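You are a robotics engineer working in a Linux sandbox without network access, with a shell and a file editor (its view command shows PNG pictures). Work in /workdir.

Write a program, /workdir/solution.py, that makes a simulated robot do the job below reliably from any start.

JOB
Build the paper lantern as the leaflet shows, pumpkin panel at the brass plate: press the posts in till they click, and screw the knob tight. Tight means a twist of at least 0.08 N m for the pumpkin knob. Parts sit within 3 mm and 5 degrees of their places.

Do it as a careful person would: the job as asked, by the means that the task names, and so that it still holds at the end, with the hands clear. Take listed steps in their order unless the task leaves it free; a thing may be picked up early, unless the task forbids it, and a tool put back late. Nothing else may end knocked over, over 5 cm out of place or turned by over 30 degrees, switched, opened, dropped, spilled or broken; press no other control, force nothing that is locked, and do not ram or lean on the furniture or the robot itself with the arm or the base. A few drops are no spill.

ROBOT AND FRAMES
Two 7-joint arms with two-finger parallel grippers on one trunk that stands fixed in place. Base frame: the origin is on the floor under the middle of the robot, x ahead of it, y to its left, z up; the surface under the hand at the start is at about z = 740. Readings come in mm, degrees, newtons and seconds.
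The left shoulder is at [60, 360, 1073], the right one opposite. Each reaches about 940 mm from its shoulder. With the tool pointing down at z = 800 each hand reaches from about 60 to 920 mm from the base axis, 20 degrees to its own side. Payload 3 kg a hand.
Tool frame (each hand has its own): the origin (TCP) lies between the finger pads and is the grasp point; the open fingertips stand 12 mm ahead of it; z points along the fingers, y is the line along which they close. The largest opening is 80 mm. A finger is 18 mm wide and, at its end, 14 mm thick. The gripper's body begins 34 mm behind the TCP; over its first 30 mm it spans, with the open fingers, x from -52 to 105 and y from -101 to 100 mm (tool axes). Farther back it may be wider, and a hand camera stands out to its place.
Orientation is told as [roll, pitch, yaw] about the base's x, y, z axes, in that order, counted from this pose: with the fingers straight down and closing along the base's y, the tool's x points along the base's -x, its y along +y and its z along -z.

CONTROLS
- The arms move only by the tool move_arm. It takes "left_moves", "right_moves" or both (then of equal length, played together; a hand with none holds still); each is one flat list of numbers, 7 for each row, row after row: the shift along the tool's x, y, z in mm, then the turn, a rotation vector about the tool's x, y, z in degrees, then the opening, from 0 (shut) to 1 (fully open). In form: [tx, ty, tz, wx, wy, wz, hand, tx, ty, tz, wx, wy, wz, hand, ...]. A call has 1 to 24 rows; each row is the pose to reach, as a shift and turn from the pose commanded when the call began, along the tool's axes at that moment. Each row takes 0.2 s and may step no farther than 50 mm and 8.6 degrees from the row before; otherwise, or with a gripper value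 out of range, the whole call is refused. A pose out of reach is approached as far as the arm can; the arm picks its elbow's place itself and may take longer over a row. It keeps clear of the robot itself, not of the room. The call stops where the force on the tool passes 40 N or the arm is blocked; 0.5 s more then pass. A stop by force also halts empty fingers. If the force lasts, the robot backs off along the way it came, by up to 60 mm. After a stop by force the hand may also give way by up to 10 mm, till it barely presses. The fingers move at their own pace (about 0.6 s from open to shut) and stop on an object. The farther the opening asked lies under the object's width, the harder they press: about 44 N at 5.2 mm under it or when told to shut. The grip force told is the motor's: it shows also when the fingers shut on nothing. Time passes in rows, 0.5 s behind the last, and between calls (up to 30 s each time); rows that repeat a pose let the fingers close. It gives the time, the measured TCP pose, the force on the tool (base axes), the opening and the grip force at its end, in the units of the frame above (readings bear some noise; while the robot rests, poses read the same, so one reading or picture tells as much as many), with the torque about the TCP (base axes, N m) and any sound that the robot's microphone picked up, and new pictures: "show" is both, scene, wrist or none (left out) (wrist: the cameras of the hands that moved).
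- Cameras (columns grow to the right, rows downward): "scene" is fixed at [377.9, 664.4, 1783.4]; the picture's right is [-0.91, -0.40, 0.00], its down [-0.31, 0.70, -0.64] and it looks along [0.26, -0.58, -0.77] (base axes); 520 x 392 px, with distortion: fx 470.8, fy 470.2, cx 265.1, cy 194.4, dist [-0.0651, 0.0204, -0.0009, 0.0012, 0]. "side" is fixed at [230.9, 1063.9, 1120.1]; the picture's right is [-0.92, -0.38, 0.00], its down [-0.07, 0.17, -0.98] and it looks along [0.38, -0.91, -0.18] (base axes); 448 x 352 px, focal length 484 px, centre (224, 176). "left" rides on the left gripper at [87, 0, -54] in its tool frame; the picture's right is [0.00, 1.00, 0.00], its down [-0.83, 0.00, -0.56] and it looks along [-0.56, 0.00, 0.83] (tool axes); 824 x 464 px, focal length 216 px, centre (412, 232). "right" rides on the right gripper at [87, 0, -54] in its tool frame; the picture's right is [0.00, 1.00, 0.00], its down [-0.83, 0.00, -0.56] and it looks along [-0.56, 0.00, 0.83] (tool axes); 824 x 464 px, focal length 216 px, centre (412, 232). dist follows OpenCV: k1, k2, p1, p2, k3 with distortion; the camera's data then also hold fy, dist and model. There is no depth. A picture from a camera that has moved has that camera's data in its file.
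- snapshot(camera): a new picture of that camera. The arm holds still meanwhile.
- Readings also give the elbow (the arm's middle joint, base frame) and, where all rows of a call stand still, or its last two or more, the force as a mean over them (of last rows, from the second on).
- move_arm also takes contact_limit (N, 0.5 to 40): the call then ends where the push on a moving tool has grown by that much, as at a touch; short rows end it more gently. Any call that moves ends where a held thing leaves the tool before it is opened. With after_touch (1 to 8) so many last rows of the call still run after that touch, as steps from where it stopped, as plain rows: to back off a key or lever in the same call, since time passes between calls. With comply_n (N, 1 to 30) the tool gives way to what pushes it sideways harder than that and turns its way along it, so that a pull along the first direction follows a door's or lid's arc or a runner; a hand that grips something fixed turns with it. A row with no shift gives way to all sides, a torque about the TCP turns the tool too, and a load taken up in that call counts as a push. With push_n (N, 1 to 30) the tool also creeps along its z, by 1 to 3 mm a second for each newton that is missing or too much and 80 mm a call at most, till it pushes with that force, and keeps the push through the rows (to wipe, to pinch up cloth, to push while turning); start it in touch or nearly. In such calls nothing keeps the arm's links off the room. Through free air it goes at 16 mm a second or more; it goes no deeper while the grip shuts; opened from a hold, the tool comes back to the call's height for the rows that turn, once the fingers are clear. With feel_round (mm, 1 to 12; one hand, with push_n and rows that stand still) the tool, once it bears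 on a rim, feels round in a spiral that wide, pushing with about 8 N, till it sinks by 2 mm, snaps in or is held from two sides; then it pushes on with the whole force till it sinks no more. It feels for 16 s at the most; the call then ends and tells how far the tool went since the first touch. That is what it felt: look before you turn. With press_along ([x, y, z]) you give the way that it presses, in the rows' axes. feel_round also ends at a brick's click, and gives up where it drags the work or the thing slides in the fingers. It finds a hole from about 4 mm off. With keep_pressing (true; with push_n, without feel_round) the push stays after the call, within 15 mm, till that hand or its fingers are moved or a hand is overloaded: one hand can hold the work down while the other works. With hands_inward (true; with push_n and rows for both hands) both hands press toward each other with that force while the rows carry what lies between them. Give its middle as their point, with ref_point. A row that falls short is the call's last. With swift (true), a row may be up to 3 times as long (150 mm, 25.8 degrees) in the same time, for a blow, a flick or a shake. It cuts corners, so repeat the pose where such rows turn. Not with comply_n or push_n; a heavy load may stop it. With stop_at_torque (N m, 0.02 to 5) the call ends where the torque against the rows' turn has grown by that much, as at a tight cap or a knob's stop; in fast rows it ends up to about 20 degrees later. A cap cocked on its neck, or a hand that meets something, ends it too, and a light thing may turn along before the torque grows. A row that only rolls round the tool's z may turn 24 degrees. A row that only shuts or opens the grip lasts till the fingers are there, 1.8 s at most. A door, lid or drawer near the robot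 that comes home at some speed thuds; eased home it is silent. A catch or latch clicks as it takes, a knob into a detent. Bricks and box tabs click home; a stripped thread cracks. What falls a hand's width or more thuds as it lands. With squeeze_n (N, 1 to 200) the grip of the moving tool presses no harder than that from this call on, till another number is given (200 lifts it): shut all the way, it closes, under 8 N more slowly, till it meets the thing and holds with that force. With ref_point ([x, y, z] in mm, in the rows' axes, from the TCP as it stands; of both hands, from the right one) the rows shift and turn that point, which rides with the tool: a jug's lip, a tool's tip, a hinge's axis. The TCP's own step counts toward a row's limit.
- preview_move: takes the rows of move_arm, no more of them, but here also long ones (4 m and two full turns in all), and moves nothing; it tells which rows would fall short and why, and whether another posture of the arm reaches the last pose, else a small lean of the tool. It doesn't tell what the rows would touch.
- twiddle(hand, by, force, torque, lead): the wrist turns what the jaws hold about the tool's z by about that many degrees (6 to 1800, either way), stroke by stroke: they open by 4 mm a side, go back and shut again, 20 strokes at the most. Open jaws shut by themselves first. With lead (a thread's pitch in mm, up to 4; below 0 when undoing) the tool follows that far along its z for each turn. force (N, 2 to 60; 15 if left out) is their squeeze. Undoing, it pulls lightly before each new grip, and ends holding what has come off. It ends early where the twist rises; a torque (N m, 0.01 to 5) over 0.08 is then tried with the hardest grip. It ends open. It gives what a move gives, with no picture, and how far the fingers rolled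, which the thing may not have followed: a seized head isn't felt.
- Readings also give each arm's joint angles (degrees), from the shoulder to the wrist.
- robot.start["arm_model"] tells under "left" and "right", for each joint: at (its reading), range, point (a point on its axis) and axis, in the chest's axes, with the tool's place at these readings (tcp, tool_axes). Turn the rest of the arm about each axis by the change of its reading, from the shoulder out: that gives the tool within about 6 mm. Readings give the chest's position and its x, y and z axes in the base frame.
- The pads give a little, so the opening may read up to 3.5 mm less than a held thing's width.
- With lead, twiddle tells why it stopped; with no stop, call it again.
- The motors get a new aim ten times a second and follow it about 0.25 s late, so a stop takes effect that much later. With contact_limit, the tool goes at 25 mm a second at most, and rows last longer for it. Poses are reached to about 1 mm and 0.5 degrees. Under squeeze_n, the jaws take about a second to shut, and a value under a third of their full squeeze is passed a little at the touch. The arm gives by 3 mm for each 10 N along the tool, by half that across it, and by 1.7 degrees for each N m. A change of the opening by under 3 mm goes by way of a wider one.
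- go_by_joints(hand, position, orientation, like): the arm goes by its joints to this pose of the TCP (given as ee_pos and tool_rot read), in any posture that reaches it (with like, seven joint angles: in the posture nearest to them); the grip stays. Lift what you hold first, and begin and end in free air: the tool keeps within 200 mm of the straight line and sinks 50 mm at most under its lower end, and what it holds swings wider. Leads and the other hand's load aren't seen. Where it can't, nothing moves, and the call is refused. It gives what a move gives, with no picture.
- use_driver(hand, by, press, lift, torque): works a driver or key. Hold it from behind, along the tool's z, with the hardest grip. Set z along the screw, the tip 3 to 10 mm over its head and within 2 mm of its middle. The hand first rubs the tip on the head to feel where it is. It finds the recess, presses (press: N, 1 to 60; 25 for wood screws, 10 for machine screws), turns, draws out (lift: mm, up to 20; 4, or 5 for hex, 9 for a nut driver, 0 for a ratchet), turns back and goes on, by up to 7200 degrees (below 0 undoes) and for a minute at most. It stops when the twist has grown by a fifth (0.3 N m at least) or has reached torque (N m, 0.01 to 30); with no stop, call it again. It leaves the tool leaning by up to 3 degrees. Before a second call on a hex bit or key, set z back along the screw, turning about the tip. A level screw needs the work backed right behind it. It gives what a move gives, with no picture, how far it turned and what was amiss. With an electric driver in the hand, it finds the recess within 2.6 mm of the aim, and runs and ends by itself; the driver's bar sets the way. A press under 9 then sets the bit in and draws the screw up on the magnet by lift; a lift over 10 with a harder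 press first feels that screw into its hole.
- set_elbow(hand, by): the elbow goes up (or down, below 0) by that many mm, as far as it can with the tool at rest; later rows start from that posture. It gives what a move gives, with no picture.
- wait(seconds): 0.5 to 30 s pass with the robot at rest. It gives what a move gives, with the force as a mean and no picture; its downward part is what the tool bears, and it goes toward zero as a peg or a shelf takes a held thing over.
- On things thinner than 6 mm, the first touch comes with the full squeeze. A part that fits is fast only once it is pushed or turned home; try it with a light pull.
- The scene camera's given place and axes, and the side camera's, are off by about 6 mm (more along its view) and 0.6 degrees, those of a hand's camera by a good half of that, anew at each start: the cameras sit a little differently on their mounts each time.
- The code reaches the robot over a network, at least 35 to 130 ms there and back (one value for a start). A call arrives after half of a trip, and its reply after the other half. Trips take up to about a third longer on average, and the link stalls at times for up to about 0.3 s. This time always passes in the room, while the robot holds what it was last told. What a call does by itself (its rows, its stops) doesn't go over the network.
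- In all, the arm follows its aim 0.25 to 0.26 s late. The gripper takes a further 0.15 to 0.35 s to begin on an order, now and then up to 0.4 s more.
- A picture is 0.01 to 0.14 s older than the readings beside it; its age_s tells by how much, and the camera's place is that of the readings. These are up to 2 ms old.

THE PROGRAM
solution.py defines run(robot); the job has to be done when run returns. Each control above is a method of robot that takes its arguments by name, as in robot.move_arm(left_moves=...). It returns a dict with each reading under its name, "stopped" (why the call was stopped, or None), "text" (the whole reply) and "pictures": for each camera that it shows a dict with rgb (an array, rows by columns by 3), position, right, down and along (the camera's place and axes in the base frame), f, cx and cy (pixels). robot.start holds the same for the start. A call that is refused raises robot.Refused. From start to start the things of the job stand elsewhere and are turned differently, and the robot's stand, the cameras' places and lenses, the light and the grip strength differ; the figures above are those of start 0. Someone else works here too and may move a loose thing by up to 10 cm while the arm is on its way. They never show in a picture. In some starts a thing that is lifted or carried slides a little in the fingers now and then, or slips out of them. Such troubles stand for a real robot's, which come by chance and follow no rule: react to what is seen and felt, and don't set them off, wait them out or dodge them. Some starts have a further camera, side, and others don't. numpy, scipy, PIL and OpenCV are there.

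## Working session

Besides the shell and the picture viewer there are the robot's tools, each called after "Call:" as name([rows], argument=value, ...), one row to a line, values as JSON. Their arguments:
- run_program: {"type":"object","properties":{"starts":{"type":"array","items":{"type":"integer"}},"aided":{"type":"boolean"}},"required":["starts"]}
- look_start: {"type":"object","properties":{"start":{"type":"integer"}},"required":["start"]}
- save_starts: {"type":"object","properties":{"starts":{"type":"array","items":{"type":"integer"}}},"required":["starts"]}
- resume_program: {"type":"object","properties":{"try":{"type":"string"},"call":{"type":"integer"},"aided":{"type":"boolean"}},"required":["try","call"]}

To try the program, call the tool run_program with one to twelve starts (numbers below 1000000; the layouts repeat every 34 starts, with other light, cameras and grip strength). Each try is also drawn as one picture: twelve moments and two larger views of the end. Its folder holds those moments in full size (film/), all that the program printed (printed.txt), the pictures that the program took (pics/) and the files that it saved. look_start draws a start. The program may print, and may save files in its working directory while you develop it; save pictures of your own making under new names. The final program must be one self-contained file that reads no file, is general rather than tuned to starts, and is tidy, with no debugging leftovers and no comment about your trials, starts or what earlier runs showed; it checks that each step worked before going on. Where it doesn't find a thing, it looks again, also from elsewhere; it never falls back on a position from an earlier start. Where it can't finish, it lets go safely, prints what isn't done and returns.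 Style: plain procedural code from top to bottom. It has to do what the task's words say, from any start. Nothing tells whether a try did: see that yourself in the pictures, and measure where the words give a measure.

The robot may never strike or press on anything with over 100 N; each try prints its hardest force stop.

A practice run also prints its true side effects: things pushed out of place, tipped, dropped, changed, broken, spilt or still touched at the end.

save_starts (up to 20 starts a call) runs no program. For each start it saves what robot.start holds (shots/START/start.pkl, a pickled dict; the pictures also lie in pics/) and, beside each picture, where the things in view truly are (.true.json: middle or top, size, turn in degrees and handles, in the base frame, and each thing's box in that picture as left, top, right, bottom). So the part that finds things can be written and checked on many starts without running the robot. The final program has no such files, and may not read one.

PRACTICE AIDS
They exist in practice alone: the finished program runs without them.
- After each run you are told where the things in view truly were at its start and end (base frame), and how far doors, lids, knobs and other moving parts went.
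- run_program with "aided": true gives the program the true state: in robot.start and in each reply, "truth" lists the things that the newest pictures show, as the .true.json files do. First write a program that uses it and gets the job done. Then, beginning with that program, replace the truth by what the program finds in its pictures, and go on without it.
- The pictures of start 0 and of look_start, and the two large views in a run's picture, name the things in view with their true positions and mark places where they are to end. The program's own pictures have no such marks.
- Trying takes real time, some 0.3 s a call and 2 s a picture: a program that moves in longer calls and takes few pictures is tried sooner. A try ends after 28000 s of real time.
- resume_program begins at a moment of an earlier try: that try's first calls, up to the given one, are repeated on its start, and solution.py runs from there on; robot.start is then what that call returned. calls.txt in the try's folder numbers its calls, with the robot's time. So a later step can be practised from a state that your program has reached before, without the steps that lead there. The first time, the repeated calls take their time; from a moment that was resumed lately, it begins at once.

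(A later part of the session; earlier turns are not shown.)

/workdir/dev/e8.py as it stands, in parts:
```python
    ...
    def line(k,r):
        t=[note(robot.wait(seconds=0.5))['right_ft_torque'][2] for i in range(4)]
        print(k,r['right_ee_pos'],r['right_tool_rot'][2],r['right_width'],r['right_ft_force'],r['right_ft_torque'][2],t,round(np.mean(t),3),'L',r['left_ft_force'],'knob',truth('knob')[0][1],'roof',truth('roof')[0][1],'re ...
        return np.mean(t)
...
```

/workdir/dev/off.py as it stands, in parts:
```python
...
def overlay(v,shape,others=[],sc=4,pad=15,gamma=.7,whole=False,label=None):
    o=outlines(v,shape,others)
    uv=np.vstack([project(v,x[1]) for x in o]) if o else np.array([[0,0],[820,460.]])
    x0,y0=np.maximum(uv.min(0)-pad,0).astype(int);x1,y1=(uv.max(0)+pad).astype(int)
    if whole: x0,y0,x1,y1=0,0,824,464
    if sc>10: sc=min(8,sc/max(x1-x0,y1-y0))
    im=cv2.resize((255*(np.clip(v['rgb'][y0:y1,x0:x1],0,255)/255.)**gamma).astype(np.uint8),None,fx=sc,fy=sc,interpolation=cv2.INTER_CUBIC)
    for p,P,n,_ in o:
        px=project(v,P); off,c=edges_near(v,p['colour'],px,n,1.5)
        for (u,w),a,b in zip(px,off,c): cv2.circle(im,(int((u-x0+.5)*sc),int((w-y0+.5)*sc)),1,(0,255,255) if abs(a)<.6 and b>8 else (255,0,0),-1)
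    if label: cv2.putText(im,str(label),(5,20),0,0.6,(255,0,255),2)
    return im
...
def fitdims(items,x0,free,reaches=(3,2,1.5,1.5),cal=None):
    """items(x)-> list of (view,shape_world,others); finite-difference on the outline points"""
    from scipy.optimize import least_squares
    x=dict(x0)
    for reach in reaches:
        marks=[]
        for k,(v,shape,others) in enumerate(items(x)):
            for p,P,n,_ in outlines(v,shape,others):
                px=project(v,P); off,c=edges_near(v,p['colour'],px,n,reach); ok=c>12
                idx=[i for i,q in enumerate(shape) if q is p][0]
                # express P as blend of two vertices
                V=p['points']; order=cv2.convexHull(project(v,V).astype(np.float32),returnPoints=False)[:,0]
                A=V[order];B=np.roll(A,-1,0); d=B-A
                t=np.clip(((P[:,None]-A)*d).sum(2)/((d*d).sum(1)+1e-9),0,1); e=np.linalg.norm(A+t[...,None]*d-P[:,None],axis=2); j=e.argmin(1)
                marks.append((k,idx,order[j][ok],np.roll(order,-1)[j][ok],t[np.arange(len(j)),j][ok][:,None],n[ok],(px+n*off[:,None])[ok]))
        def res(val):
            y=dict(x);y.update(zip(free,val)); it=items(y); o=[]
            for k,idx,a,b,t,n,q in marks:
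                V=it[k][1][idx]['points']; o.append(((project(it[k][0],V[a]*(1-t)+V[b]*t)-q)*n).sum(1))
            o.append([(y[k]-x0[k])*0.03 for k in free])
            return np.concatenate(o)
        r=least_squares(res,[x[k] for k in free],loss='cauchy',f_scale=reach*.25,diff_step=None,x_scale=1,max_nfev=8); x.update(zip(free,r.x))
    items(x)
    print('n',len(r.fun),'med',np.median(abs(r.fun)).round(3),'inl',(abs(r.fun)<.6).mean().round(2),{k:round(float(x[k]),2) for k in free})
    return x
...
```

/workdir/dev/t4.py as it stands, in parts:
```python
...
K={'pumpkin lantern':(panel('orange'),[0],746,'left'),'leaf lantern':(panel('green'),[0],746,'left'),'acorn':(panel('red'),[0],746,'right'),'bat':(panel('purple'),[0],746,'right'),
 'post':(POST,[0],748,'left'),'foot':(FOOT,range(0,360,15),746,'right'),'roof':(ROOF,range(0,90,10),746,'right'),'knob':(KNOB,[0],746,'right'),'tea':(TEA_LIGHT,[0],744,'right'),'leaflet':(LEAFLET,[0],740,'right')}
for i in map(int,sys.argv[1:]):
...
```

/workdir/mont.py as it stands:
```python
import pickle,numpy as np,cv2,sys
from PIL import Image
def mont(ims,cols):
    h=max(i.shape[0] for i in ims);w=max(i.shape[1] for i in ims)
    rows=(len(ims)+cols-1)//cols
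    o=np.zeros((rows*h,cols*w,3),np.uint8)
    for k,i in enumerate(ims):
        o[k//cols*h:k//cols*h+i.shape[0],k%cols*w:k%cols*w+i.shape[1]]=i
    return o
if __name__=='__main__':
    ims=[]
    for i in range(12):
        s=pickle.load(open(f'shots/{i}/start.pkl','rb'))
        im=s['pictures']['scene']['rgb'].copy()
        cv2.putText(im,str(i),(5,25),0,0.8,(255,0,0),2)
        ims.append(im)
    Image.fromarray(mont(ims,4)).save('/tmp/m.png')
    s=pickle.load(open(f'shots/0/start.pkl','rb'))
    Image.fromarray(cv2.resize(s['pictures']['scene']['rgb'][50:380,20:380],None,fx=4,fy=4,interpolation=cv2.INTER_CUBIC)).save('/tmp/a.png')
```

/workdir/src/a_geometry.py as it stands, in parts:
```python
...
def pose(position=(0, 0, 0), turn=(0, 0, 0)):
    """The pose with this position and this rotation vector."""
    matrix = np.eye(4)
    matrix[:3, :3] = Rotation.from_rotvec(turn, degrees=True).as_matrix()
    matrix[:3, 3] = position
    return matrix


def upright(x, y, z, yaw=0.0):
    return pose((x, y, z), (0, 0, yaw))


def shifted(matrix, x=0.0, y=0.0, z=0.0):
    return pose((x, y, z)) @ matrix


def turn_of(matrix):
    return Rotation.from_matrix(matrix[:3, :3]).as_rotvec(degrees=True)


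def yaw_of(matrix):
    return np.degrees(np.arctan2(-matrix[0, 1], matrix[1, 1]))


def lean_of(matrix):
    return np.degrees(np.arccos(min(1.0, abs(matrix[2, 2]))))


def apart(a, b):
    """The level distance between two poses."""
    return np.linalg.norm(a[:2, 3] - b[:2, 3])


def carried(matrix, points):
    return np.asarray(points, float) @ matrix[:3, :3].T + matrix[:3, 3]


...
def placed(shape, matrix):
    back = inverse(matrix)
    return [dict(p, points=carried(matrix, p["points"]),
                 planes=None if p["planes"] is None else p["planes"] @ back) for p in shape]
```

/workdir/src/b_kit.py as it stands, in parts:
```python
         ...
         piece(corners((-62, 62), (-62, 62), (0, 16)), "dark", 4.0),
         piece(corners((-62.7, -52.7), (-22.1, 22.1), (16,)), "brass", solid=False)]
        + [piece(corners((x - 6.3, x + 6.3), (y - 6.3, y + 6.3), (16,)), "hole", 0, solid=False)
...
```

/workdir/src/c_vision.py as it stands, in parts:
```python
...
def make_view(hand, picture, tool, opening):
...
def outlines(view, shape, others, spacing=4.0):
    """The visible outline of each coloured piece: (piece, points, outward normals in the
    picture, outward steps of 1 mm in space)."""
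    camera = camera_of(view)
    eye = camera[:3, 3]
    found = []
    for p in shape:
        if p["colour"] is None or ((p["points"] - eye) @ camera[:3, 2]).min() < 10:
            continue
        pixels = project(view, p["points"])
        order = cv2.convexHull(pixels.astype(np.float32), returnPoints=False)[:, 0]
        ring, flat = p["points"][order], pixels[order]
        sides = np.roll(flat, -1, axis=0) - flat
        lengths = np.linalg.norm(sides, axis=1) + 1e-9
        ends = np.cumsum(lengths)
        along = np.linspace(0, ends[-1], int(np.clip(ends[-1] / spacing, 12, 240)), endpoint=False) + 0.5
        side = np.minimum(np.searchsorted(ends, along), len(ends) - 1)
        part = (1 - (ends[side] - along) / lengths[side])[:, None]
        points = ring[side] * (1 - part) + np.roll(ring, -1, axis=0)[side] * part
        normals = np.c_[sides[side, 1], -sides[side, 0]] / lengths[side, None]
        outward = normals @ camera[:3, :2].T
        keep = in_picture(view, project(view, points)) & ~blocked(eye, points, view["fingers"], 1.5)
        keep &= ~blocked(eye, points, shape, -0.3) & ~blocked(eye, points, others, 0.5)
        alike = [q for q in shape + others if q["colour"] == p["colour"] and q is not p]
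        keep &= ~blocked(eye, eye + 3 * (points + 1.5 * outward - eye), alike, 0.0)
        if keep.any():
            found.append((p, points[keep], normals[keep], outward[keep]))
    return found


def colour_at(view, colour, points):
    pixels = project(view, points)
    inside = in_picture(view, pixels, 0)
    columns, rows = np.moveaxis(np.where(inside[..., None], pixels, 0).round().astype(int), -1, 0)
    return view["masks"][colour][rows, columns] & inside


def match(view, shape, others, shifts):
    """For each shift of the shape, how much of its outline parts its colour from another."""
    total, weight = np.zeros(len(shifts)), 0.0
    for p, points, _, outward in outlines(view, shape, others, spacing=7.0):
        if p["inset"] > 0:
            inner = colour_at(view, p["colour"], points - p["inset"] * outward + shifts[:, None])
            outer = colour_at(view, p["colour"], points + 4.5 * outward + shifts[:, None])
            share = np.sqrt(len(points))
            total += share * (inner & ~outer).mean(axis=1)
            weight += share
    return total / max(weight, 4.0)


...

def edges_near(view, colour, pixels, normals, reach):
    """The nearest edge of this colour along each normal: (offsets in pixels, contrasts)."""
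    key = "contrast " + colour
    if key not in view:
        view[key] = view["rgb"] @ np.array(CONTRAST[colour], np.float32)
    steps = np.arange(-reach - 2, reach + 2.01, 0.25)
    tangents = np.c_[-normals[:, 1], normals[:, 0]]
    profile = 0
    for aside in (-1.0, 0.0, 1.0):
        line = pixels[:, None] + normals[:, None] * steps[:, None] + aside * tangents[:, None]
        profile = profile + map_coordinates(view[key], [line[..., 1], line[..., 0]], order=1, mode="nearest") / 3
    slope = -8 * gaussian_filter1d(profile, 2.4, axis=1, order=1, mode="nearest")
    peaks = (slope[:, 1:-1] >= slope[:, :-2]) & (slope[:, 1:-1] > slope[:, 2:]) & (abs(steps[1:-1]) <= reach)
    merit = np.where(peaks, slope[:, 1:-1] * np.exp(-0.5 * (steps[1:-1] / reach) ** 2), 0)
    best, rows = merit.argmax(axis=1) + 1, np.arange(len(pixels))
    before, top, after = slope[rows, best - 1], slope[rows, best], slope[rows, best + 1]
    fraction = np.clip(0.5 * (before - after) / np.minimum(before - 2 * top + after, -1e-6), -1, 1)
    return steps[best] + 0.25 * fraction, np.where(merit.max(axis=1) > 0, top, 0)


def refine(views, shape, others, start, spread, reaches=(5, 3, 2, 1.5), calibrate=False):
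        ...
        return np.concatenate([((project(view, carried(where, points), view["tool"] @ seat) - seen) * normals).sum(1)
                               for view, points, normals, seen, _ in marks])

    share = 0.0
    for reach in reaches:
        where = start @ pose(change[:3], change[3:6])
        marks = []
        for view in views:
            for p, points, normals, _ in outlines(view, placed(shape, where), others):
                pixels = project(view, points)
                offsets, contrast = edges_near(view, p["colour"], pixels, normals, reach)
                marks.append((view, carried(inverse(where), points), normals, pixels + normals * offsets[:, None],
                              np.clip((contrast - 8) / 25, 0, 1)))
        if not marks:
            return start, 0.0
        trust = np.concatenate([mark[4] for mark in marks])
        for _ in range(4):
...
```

```bash
cd /workdir; python - <<'E'
s=open('src/c_vision.py').read()
a=s.index('def match('); b=s.index('def edges_near(')
new='''def match(view, shape, others, shifts=np.zeros((1, 3))):
    """For each shift of the shape, how much of its outline parts its colour from another.
    A shape that is mostly hidden scores low."""
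    total, weight, whole = np.zeros(len(shifts)), 0.0, 0.0
    for p, points, _, outward, count in outlines(view, shape, others, spacing=7.0):
        if p["inset"] > 0:
            inner = colour_at(view, p["colour"], points - p["inset"] * outward + shifts[:, None])
            outer = colour_at(view, p["colour"], points + 4.5 * outward + shifts[:, None])
            total += np.sqrt(len(points)) * (inner & ~outer).mean(axis=1)
            weight += np.sqrt(len(points))
            whole += np.sqrt(count)
    return total / max(weight, 0.7 * whole, 3.0)


def search(view, shape, others, centre, span, yaws=(0,), tile=60.0, step=3.0):
    """Likely poses of the shape within span of the centre pose, as (score, pose), the best first."""
    offsets = np.arange(-tile / 2, tile / 2, step)
    shifts = np.array([(x, y, 0.0) for x in offsets for y in offsets])

    def best_near(start):
        scores = match(view, placed(shape, start), others, shifts)
        return scores.max(), shifted(start, *np.median(shifts[scores >= scores.max() - 0.02], axis=0))

    def distinct(candidates):
        kept = []
        for score, where in sorted(candidates, key=lambda item: -item[0]):
            if all(apart(where, other) > 35 for _, other in kept):
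                kept.append((score, where))
        return kept[:6]

    counts = np.ceil(np.asarray(span) / tile - 0.5).astype(int)
    tiles = [shifted(centre, i * tile, j * tile) for i, j in itertools.product(*(range(-n, n + 1) for n in counts))]
    found = distinct(best_near(middle) for middle in tiles if colour_at(
        view, shape[0]["colour"], carried(middle, shape[0]["points"])[:, None] + shifts[::3]).any())
    return distinct(best_near(where @ upright(0, 0, 0, yaw)) for _, where in found for yaw in yaws)


'''
s=s[:a]+new+s[b:]
s=s.replace("found.append((p, points[keep], normals[keep], outward[keep]))","found.append((p, points[keep], normals[keep], outward[keep], len(points)))")
s=s.replace('''outward steps of 1 mm in space)."""''','''outward steps of 1 mm in space, number of points on the whole outline)."""''')
s=s.replace("for p, points, normals, _ in outlines(view, placed","for p, points, normals, _, _ in outlines(view, placed")
open('src/c_vision.py','w').write(s)
s=open('src/b_kit.py').read()
s=s.replace('(16,)), "brass", solid=False)]','(16,)), "brass", 0, solid=False)]')
open('src/b_kit.py','w').write(s)
s=open('dev/off.py').read()
s=s.replace("for p,P,n,_ in o:","for p,P,n,*_ in o:").replace("for p,P,n,_ in outlines","for p,P,n,*_ in outlines")
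s="import os;os.environ['OMP_NUM_THREADS']=os.environ['OPENBLAS_NUM_THREADS']='1'\n"+s
open('dev/off.py','w').write(s)
E
cat > src/d_motion.py <<'E'


# ---------------------------------------------------------------- moving

SHOULDERS = {"left": np.array([60.0, 360.0, 1073.0]), "right": np.array([60.0, -360.0, 1073.0])}
DOWN = np.diag([-1.0, 1.0, -1.0, 1.0])

link = {"robot": None, "reply": None, "sounds": ""}
aims, aim_weights, openings = {}, {}, {}


class Stuck(Exception):
    """The job can't go on."""


def pointing_down(x, y, z, yaw=0.0, tilt=0.0):
    """A tool pose. The tilt leans the hand toward its camera."""
    return upright(x, y, z, yaw) @ pose(turn=(0, -tilt, 0)) @ DOWN


def reading(hand, name):
    return np.array(link["reply"][f"{hand}_{name}"], float)


def tool_pose(hand):
    turn = Rotation.from_euler("xyz", reading(hand, "tool_rot"), degrees=True).as_rotvec(degrees=True)
    return pose(reading(hand, "ee_pos"), turn) @ DOWN


def take_aim(hand):
    """Takes the measured pose for the commanded one."""
    aims[hand], aim_weights[hand] = tool_pose(hand), 1


def command(control, **arguments):
    reply = link["reply"] = getattr(link["robot"], control)(**arguments)
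    link["sounds"] += " ".join(line for line in reply["text"].splitlines() if line.startswith("heard"))
    return reply


def stance(hand, tool):
    """The tool's position, its lean about x and y, and its yaw counted within the wrist's range."""
    axis = np.cross((0, 0, -1), tool[:3, 2])
    lean = axis / (np.linalg.norm(axis) + 1e-12) * lean_of(tool)
    middle = wrist_middle(hand, tool)
    yaw = (yaw_of(pose(turn=-lean) @ tool @ DOWN) - middle + 180) % 360 - 180 + middle
    return np.r_[tool[:3, 3], lean[:2], yaw]


def wrist_middle(hand, tool):
    """The yaw at which the wrist is in the middle of its range."""
    x, y, _ = tool[:3, 3] - SHOULDERS[hand]
    return np.degrees(np.arctan2(y, x)) + 45


def spare_reach(hand, tool):
    wrist = tool[:3, 3] - 207 * tool[:3, 2] - SHOULDERS[hand]
    along = wrist @ tool[:3, 2]
    return 715 - np.hypot(along, np.sqrt(wrist @ wrist - along ** 2) - 88)


def can_reach(hand, tool):
    return spare_reach(hand, tool) > 0 and abs(stance(hand, tool)[5] - wrist_middle(hand, tool)) < 148


def drawn_in(hand, tool):
    """The pose, drawn toward the shoulder until it is within reach."""
    inward = SHOULDERS[hand][:2] - tool[:2, 3]
    for _ in range(3):
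        tool = shifted(tool, *(inward / np.linalg.norm(inward) * max(0, -spare_reach(hand, tool))))
    return tool


def play(hand, poses, **options):
    """Sends the poses as rows, and keeps track of the commanded pose. True if all were reached."""
    for first in range(0, len(poses), 20):
        part = poses[first:first + 20]
        steps = [inverse(aims[hand]) @ p for p in part]
        rows = [float(v) for s in steps for v in (*s[:3, 3], *turn_of(s), openings[hand] / 80)]
        reply = command("move_arm", **{hand + "_moves": rows}, **options)
        if reply["stopped"] or "out of reach" in reply["text"]:
            take_aim(hand)
            return False
        aims[hand] = part[-1]
        if np.linalg.norm(reading(hand, "ft_force")) < 2.5:
            aim_weights[hand] = min(aim_weights[hand] + 1, 8)
            miss = inverse(aims[hand]) @ tool_pose(hand)
            aims[hand] = aims[hand] @ pose(miss[:3, 3] / aim_weights[hand], turn_of(miss) / aim_weights[hand])
    return True


def move(hand, *way, step=45.0, turn=7.5, **options):
    """Goes through the poses in straight lines."""
    poses, start = [], stance(hand, aims[hand])
    for target in way:
        end = stance(hand, target)
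        count = int(np.ceil(max(np.linalg.norm(end[:3] - start[:3]) / step, np.linalg.norm(end[3:] - start[3:]) / turn)))
        poses += [pose(v[:3], (v[3], v[4], 0)) @ upright(0, 0, 0, v[5]) @ DOWN
                  for v in np.linspace(start, end, count + 1)[1:]]
        start = end
    return play(hand, poses, **options)


def set_opening(hand, opening, **options):
    openings[hand] = opening
    play(hand, [aims[hand]] * 5, **options)
    return float(reading(hand, "width"))


def look(hand):
    picture = link["robot"].snapshot(camera=hand)["pictures"][hand]
    return make_view(hand, picture, tool_pose(hand), float(reading(hand, "width")))
E
cd dev; sed -i "s/'foot':(FOOT,range(0,360,15)/'foot':(FOOT,range(-45,45,15)/; s/range(0,90,10)/range(-40,50,10)/" t4.py;  (timeout 500 python t4.py $(seq 0 2 33) > /tmp/o1 &  timeout 500 python t4.py $(seq 1 2 33) >/tmp/o2; wait); sort -n /tmp/o1 /tmp/o2
```

```text
 0 | pump 0.65/0.62 e78 0.9s | leaf 0.17/0.12 e261 0.3s | acor 0.75/0.44 e7 0.4s | bat 0.71/0.38 e6 0.5s | post 0.54/0.29 e247 2.3s | foot 0.93/0.43 e2 3.9s y-0 | roof 0.97/0.40 e3 2.4s | knob 0.92/0.67 e3 1.3s | tea 0.72/0.50 e3 1.0s | leaf 0.47/0.19 e999 0.7s[967.5  24. ]
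 1 | pump 0.74/0.37 e3 0.9s | leaf 0.89/0.43 e3 0.5s | acor 0.69/0.50 e21 0.4s | bat 0.74/0.47 e4 0.5s | post 0.73/0.00 e5 2.1s | foot 0.85/0.41 e5 3.9s y-0 | roof 0.89/0.67 e5 2.4s | knob 1.00/0.68 e5 1.2s | tea 1.00/0.62 e9 1.1s | leaf 0.53/0.30 e999 0.7s[910.5 -10.5]
 2 | pump 0.65/0.32 e5 0.8s | leaf 1.00/0.35 e1 0.4s | acor 0.87/0.41 e18 0.3s | bat 0.91/0.55 e8 0.6s | post 0.81/0.72 e3 2.1s | foot 0.88/0.62 e11 3.3s y-0 | roof 1.00/0.70 e9 2.8s | knob 1.00/0.71 e7 1.5s | tea 0.92/0.68 e4 1.0s | leaf 0.65/0.39 e999 0.8s[ 895.5 -114. ]
 3 | pump 0.89/0.35 e6 0.8s | leaf 1.00/0.29 e5 0.4s | acor 0.93/0.38 e7 0.5s | bat 1.00/0.53 e7 0.6s | post 0.62/0.59 e5 1.7s | foot 0.85/0.54 e6 4.0s y-0 | roof 0.89/0.54 e3 2.3s | knob 1.00/0.82 e6 1.4s | tea 1.00/0.71 e15 1.2s | leaf 0.50/0.41 e999 0.8s[ 904.5 -160.5]
 4 | pump 0.95/0.35 e7 0.8s | leaf 1.00/0.38 e10 0.6s | acor 0.76/0.49 e4 0.4s | bat 0.76/0.36 e3 0.6s | post 0.86/0.31 e11 2.5s | foot 0.93/0.32 e6 4.1s y-0 | roof 0.94/0.50 e1 2.3s | knob 0.83/0.67 e1 1.2s | tea 0.58/0.58 e230 1.3s | leaf 0.54/0.32 e999 0.5s[894.   0.]
 5 | pump 0.58/0.49 e548 1.0s | leaf 0.10/0.04 e269 0.3s | acor 0.70/0.40 e5 0.4s | bat 0.86/0.43 e4 0.5s | post 0.62/0.46 e47 2.0s | foot 0.82/0.40 e999 5.2s y-0 | roof 0.94/0.61 e3 1.9s | knob 0.83/0.58 e4 1.3s | tea 1.00/0.68 e3 1.3s | leaf 0.39/0.24 e999 0.6s[ 969. -159.]
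 6 | pump 0.95/0.42 e6 0.7s | leaf 1.00/0.32 e5 0.5s | acor 0.73/0.43 e19 0.3s | bat 0.61/0.47 e6 0.5s | post 0.84/0.79 e4 1.8s | foot 0.81/0.42 e6 3.6s y-0 | roof 0.97/0.71 e1 2.5s | knob 1.00/0.60 e2 1.2s | tea 0.92/0.68 e7 1.2s | leaf 0.57/0.40 e103 0.9s[891.  -3.]
 7 | pump 0.95/0.37 e2 0.9s | leaf 1.00/0.36 e4 0.4s | acor 0.92/0.38 e28 0.5s | bat 0.79/0.39 e4 0.5s | post 0.69/0.47 e2 2.2s | foot 0.88/0.40 e6 3.8s y-0 | roof 0.94/0.42 e3 2.7s | knob 1.00/0.75 e5 1.2s | tea 1.00/0.64 e12 1.0s | leaf 0.54/0.38 e999 0.9s[922.5  31.5]
 8 | pump 0.95/0.29 e3 0.9s | leaf 1.00/0.43 e6 0.4s | acor 0.61/0.56 e1 0.4s | bat 0.59/0.59 e34 0.6s | post 0.78/0.30 e3 2.1s | foot 0.87/0.43 e4 4.7s y-0 | roof 1.00/0.45 e3 2.0s | knob 0.92/0.67 e3 1.2s | tea 0.83/0.64 e7 1.3s | leaf 0.51/0.31 e999 0.6s[ 940.5 -103.5]
 9 | pump 0.81/0.46 e8 0.8s | leaf 0.90/0.26 e5 0.4s | acor 0.76/0.31 e4 0.4s | bat 0.88/0.38 e5 0.6s | post 0.80/0.73 e426 2.0s | foot 0.72/0.54 e6 4.0s y-0 | roof 0.94/0.44 e6 2.3s | knob 1.00/0.82 e5 1.3s | tea 1.00/0.56 e2 1.2s | leaf 0.46/0.31 e999 0.8s[900. -84.]
10 | pump 0.80/0.39 e3 0.8s | leaf 1.00/0.31 e5 0.5s | acor 0.67/0.38 e21 0.3s | bat 0.74/0.45 e5 0.5s | post 0.68/0.40 e3 2.2s | foot 0.95/0.56 e9 3.8s y-0 | roof 0.88/0.43 e3 2.2s | knob 0.92/0.58 e2 1.1s | tea 0.92/0.50 e5 1.2s | leaf 0.57/0.39 e999 0.7s[909.  51.]
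11 | pump 1.00/0.31 e5 0.7s | leaf 1.00/0.28 e7 0.4s | acor 0.88/0.41 e2 0.4s | bat 0.82/0.49 e2 0.7s | post 0.68/0.63 e6 2.0s | foot 0.86/0.38 e6 3.4s y-0 | roof 0.86/0.41 e1 2.7s | knob 1.00/0.67 e3 1.2s | tea 1.00/0.55 e6 1.0s | leaf 0.55/0.38 e999 0.8s[906.   97.5]
12 | pump 0.95/0.35 e11 0.8s | leaf 1.00/0.36 e10 0.4s | acor 0.58/0.28 e3 0.3s | bat 0.58/0.47 e2 0.5s | post 0.73/0.46 e11 1.9s | foot 0.83/0.51 e5 3.7s y-0 | roof 0.83/0.42 e4 2.3s | knob 1.00/0.68 e4 1.0s | tea 1.00/0.79 e6 1.0s | leaf 0.50/0.32 e999 0.7s[949.5  -6. ]
13 | pump 0.95/0.50 e5 0.8s | leaf 1.00/0.29 e5 0.4s | acor 0.91/0.52 e7 0.5s | bat 1.00/0.48 e2 0.5s | post 0.78/0.73 e5 2.3s | foot 0.86/0.47 e3 4.4s y-0 | roof 0.91/0.44 e2 2.0s | knob 0.92/0.82 e4 1.1s | tea 1.00/0.47 e5 1.1s | leaf 0.47/0.39 e999 0.5s[ 963.  -121.5]
14 | pump 1.00/0.33 e6 0.6s | leaf 0.95/0.26 e3 0.4s | acor 1.00/0.50 e6 0.4s | bat 0.95/0.52 e5 0.5s | post 0.74/0.00 e24 1.8s | foot 0.83/0.64 e3 3.6s y-0 | roof 0.94/0.45 e1 2.3s | knob 1.00/0.68 e1 1.3s | tea 0.82/0.50 e111 1.0s | leaf 0.56/0.32 e999 0.6s[900. -24.]
15 | pump 0.67/0.55 e9 0.7s | leaf 0.16/0.13 e243 0.3s | acor 0.87/0.52 e26 0.3s | bat 0.58/0.42 e2 0.4s | post 0.65/0.51 e6 1.8s | foot 0.88/0.41 e999 3.2s y-0 | roof 0.91/0.40 e2 2.3s | knob 0.83/0.76 e1 1.2s | tea 1.00/0.50 e2 1.0s | leaf 0.60/0.37 e999 0.7s[900. -42.]
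16 | pump 0.79/0.41 e10 0.6s | leaf 0.82/0.28 e4 0.4s | acor 0.60/0.58 e37 0.4s | bat 0.70/0.38 e3 0.4s | post 0.54/0.00 e8 1.8s | foot 0.81/0.38 e4 3.5s y-0 | roof 0.95/0.45 e3 1.8s | knob 0.92/0.67 e0 1.0s | tea 1.00/0.45 e6 1.1s | leaf 0.49/0.36 e999 0.6s[975.  42.]
17 | pump 0.84/0.48 e2 0.7s | leaf 1.00/0.36 e3 0.4s | acor 0.84/0.50 e3 0.3s | bat 0.68/0.35 e4 0.4s | post 0.70/0.00 e8 2.1s | foot 0.85/0.40 e2 3.9s y-0 | roof 0.84/0.47 e3 2.3s | knob 0.92/0.47 e3 1.2s | tea 1.00/0.50 e7 1.1s | leaf 0.51/0.35 e999 0.7s[894.  42.]
18 | pump 0.72/0.38 e5 0.6s | leaf 0.94/0.28 e8 0.4s | acor 0.84/0.37 e8 0.5s | bat 0.79/0.38 e4 0.5s | post 0.62/0.44 e6 2.0s | foot 0.87/0.52 e4 4.0s y-0 | roof 0.98/0.62 e4 2.1s | knob 0.92/0.68 e2 1.2s | tea 1.00/0.56 e11 1.1s | leaf 0.46/0.31 e999 0.6s[ 916.5 -102. ]
19 | pump 0.83/0.41 e3 0.6s | leaf 1.00/0.27 e3 0.4s | acor 0.72/0.19 e3 0.3s | bat 0.82/0.35 e6 0.4s | post 0.78/0.34 e3 1.8s | foot 0.88/0.35 e5 3.5s y-0 | roof 0.82/0.29 e4 2.3s | knob 1.00/0.88 e3 1.2s | tea 0.75/0.62 e7 1.1s | leaf 0.60/0.40 e999 0.7s[ 879. -105.]
20 | pump 0.95/0.46 e7 0.6s | leaf 0.90/0.27 e5 0.3s | acor 0.68/0.39 e6 0.4s | bat 0.63/0.50 e14 0.6s | post 0.73/0.38 e5 2.0s | foot 0.92/0.35 e9 4.9s y-0 | roof 0.94/0.48 e1 2.1s | knob 0.92/0.58 e5 1.3s | tea 1.00/0.76 e3 1.2s | leaf 0.40/0.22 e999 0.5s[922.5  12. ]
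21 | pump 0.71/0.44 e4 0.7s | leaf 0.94/0.33 e4 0.4s | acor 0.90/0.30 e3 0.3s | bat 0.79/0.42 e5 0.4s | post 0.74/0.66 e3 2.2s | foot 0.95/0.43 e4 3.8s y-0 | roof 0.86/0.46 e5 2.6s | knob 1.00/0.67 e3 1.1s | tea 0.92/0.68 e5 1.0s | leaf 0.53/0.33 e999 0.7s[912.  -19.5]
22 | pump 0.77/0.57 e8 1.0s | leaf 0.83/0.68 e5 0.4s | acor 0.81/0.55 e3 0.5s | bat 0.89/0.32 e12 0.5s | post 0.62/0.00 e9 1.9s | foot 0.92/0.42 e999 4.3s y-0 | roof 0.96/0.50 e7 2.0s | knob 1.00/0.60 e8 1.0s | tea 0.71/0.63 e30 1.1s | leaf 0.40/0.23 e999 0.4s[ 948. -186.]
23 | pump 0.67/0.36 e9 0.7s | leaf 0.79/0.36 e7 0.4s | acor 0.79/0.42 e5 0.4s | bat 0.81/0.36 e6 0.5s | post 0.68/0.46 e6 2.0s | foot 0.91/0.52 e2 3.9s y-0 | roof 0.90/0.48 e1 2.1s | knob 1.00/0.67 e2 1.2s | tea 0.63/0.54 e365 1.0s | leaf 0.62/0.29 e999 0.6s[919.5  25.5]
24 | pump 0.88/0.33 e7 0.6s | leaf 1.00/0.31 e6 0.3s | acor 0.59/0.44 e5 0.4s | bat 0.71/0.33 e8 0.4s | post 0.61/0.50 e9 1.8s | foot 0.94/0.52 e9 3.8s y-0 | roof 0.90/0.43 e5 2.2s | knob 0.92/0.68 e4 1.2s | tea 1.00/0.71 e4 1.2s | leaf 0.77/0.42 e999 0.6s[877.5 -54. ]
25 | pump 0.76/0.29 e4 0.5s | leaf 1.00/0.29 e1 0.4s | acor none | bat 0.64/0.58 e60 0.3s | post 0.75/0.40 e3 2.0s | foot 0.36/0.30 e190 2.6s y-45 | roof 0.60/0.58 e1 1.5s | knob 0.00/0.00 e161 0.8s | tea 0.24/0.15 e381 0.5s | leaf 0.12/0.12 e999 0.2s[ 831.  -163.5]
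26 | pump 0.71/0.69 e5 0.6s | leaf 0.53/0.41 e31 0.2s | acor 0.81/0.37 e10 0.2s | bat 0.95/0.46 e12 0.4s | post 0.64/0.61 e629 1.4s | foot 0.88/0.63 e5 3.1s y-0 | roof 0.85/0.39 e10 1.4s | knob 0.92/0.76 e10 0.8s | tea 1.00/0.64 e10 0.8s | leaf 0.55/0.28 e999 0.4s[949.5   0. ]
27 | pump 0.89/0.62 e22 0.8s | leaf 0.94/0.56 e18 0.5s | acor 0.74/0.37 e9 0.3s | bat 0.88/0.46 e10 0.4s | post 0.71/0.48 e25 1.2s | foot 0.86/0.61 e2 2.8s y-0 | roof 0.92/0.59 e5 1.3s | knob 0.82/0.70 e486 0.7s | tea 1.00/0.64 e7 0.8s | leaf 0.58/0.37 e999 0.4s[972. -63.]
28 | pump 0.44/0.42 e122 0.5s | leaf 0.14/0.10 e268 0.2s | acor 0.65/0.31 e3 0.2s | bat 0.76/0.44 e4 0.4s | post 0.67/0.63 e128 1.2s | foot 0.77/0.37 e6 2.4s y-0 | roof 1.00/0.54 e3 1.4s | knob 0.92/0.68 e3 0.7s | tea 0.92/0.62 e6 0.8s | leaf 0.61/0.35 e999 0.5s[951.  90.]
29 | pump 0.76/0.48 e1 0.5s | leaf 0.89/0.38 e2 0.3s | acor 0.92/0.35 e13 0.2s | bat 0.83/0.61 e5 0.4s | post 0.69/0.00 e4 1.5s | foot 0.97/0.43 e999 2.5s y-0 | roof 0.85/0.36 e4 1.8s | knob 0.92/0.67 e4 0.8s | tea 1.00/0.62 e9 0.8s | leaf 0.60/0.44 e999 0.5s[885. -27.]
30 | pump 0.89/0.53 e0 0.5s | leaf 0.95/0.28 e5 0.3s | acor 0.67/0.24 e4 0.3s | bat 0.75/0.39 e3 0.4s | post 0.63/0.31 e5 1.4s | foot 0.86/0.38 e3 2.4s y-0 | roof 0.86/0.64 e3 1.4s | knob 0.92/0.47 e4 0.8s | tea 1.00/0.71 e6 0.7s | leaf 0.53/0.38 e999 0.4s[894. -99.]
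31 | pump 0.93/0.52 e8 0.5s | leaf 1.00/0.26 e6 0.3s | acor 0.61/0.35 e9 0.2s | bat 0.65/0.44 e10 0.3s | post 0.77/0.00 e7 1.4s | foot 0.80/0.37 e999 2.4s y-0 | roof 0.93/0.78 e4 1.3s | knob 1.00/0.67 e7 0.7s | tea 1.00/0.58 e3 0.9s | leaf 0.61/0.30 e999 0.4s[942.  12.]
32 | pump 0.95/0.41 e3 0.4s | leaf 1.00/0.42 e2 0.3s | acor 0.91/0.44 e16 0.2s | bat 0.70/0.46 e1 0.4s | post 0.77/0.00 e4 1.4s | foot 0.88/0.48 e7 2.1s y-0 | roof 1.00/0.36 e1 1.7s | knob 1.00/0.67 e2 0.8s | tea 1.00/0.56 e7 0.6s | leaf 0.57/0.45 e999 0.4s[912.  115.5]
33 | pump 0.90/0.60 e17 0.6s | leaf 0.91/0.64 e9 0.3s | acor 0.74/0.39 e6 0.3s | bat 0.87/0.50 e2 0.4s | post 0.66/0.57 e566 1.3s | foot 0.78/0.48 e10 2.6s y-0 | roof 0.90/0.54 e4 1.7s | knob 0.71/0.67 e426 0.8s | tea 1.00/0.55 e5 0.8s | leaf 0.51/0.28 e999 0.4s[897.  -6.]
```

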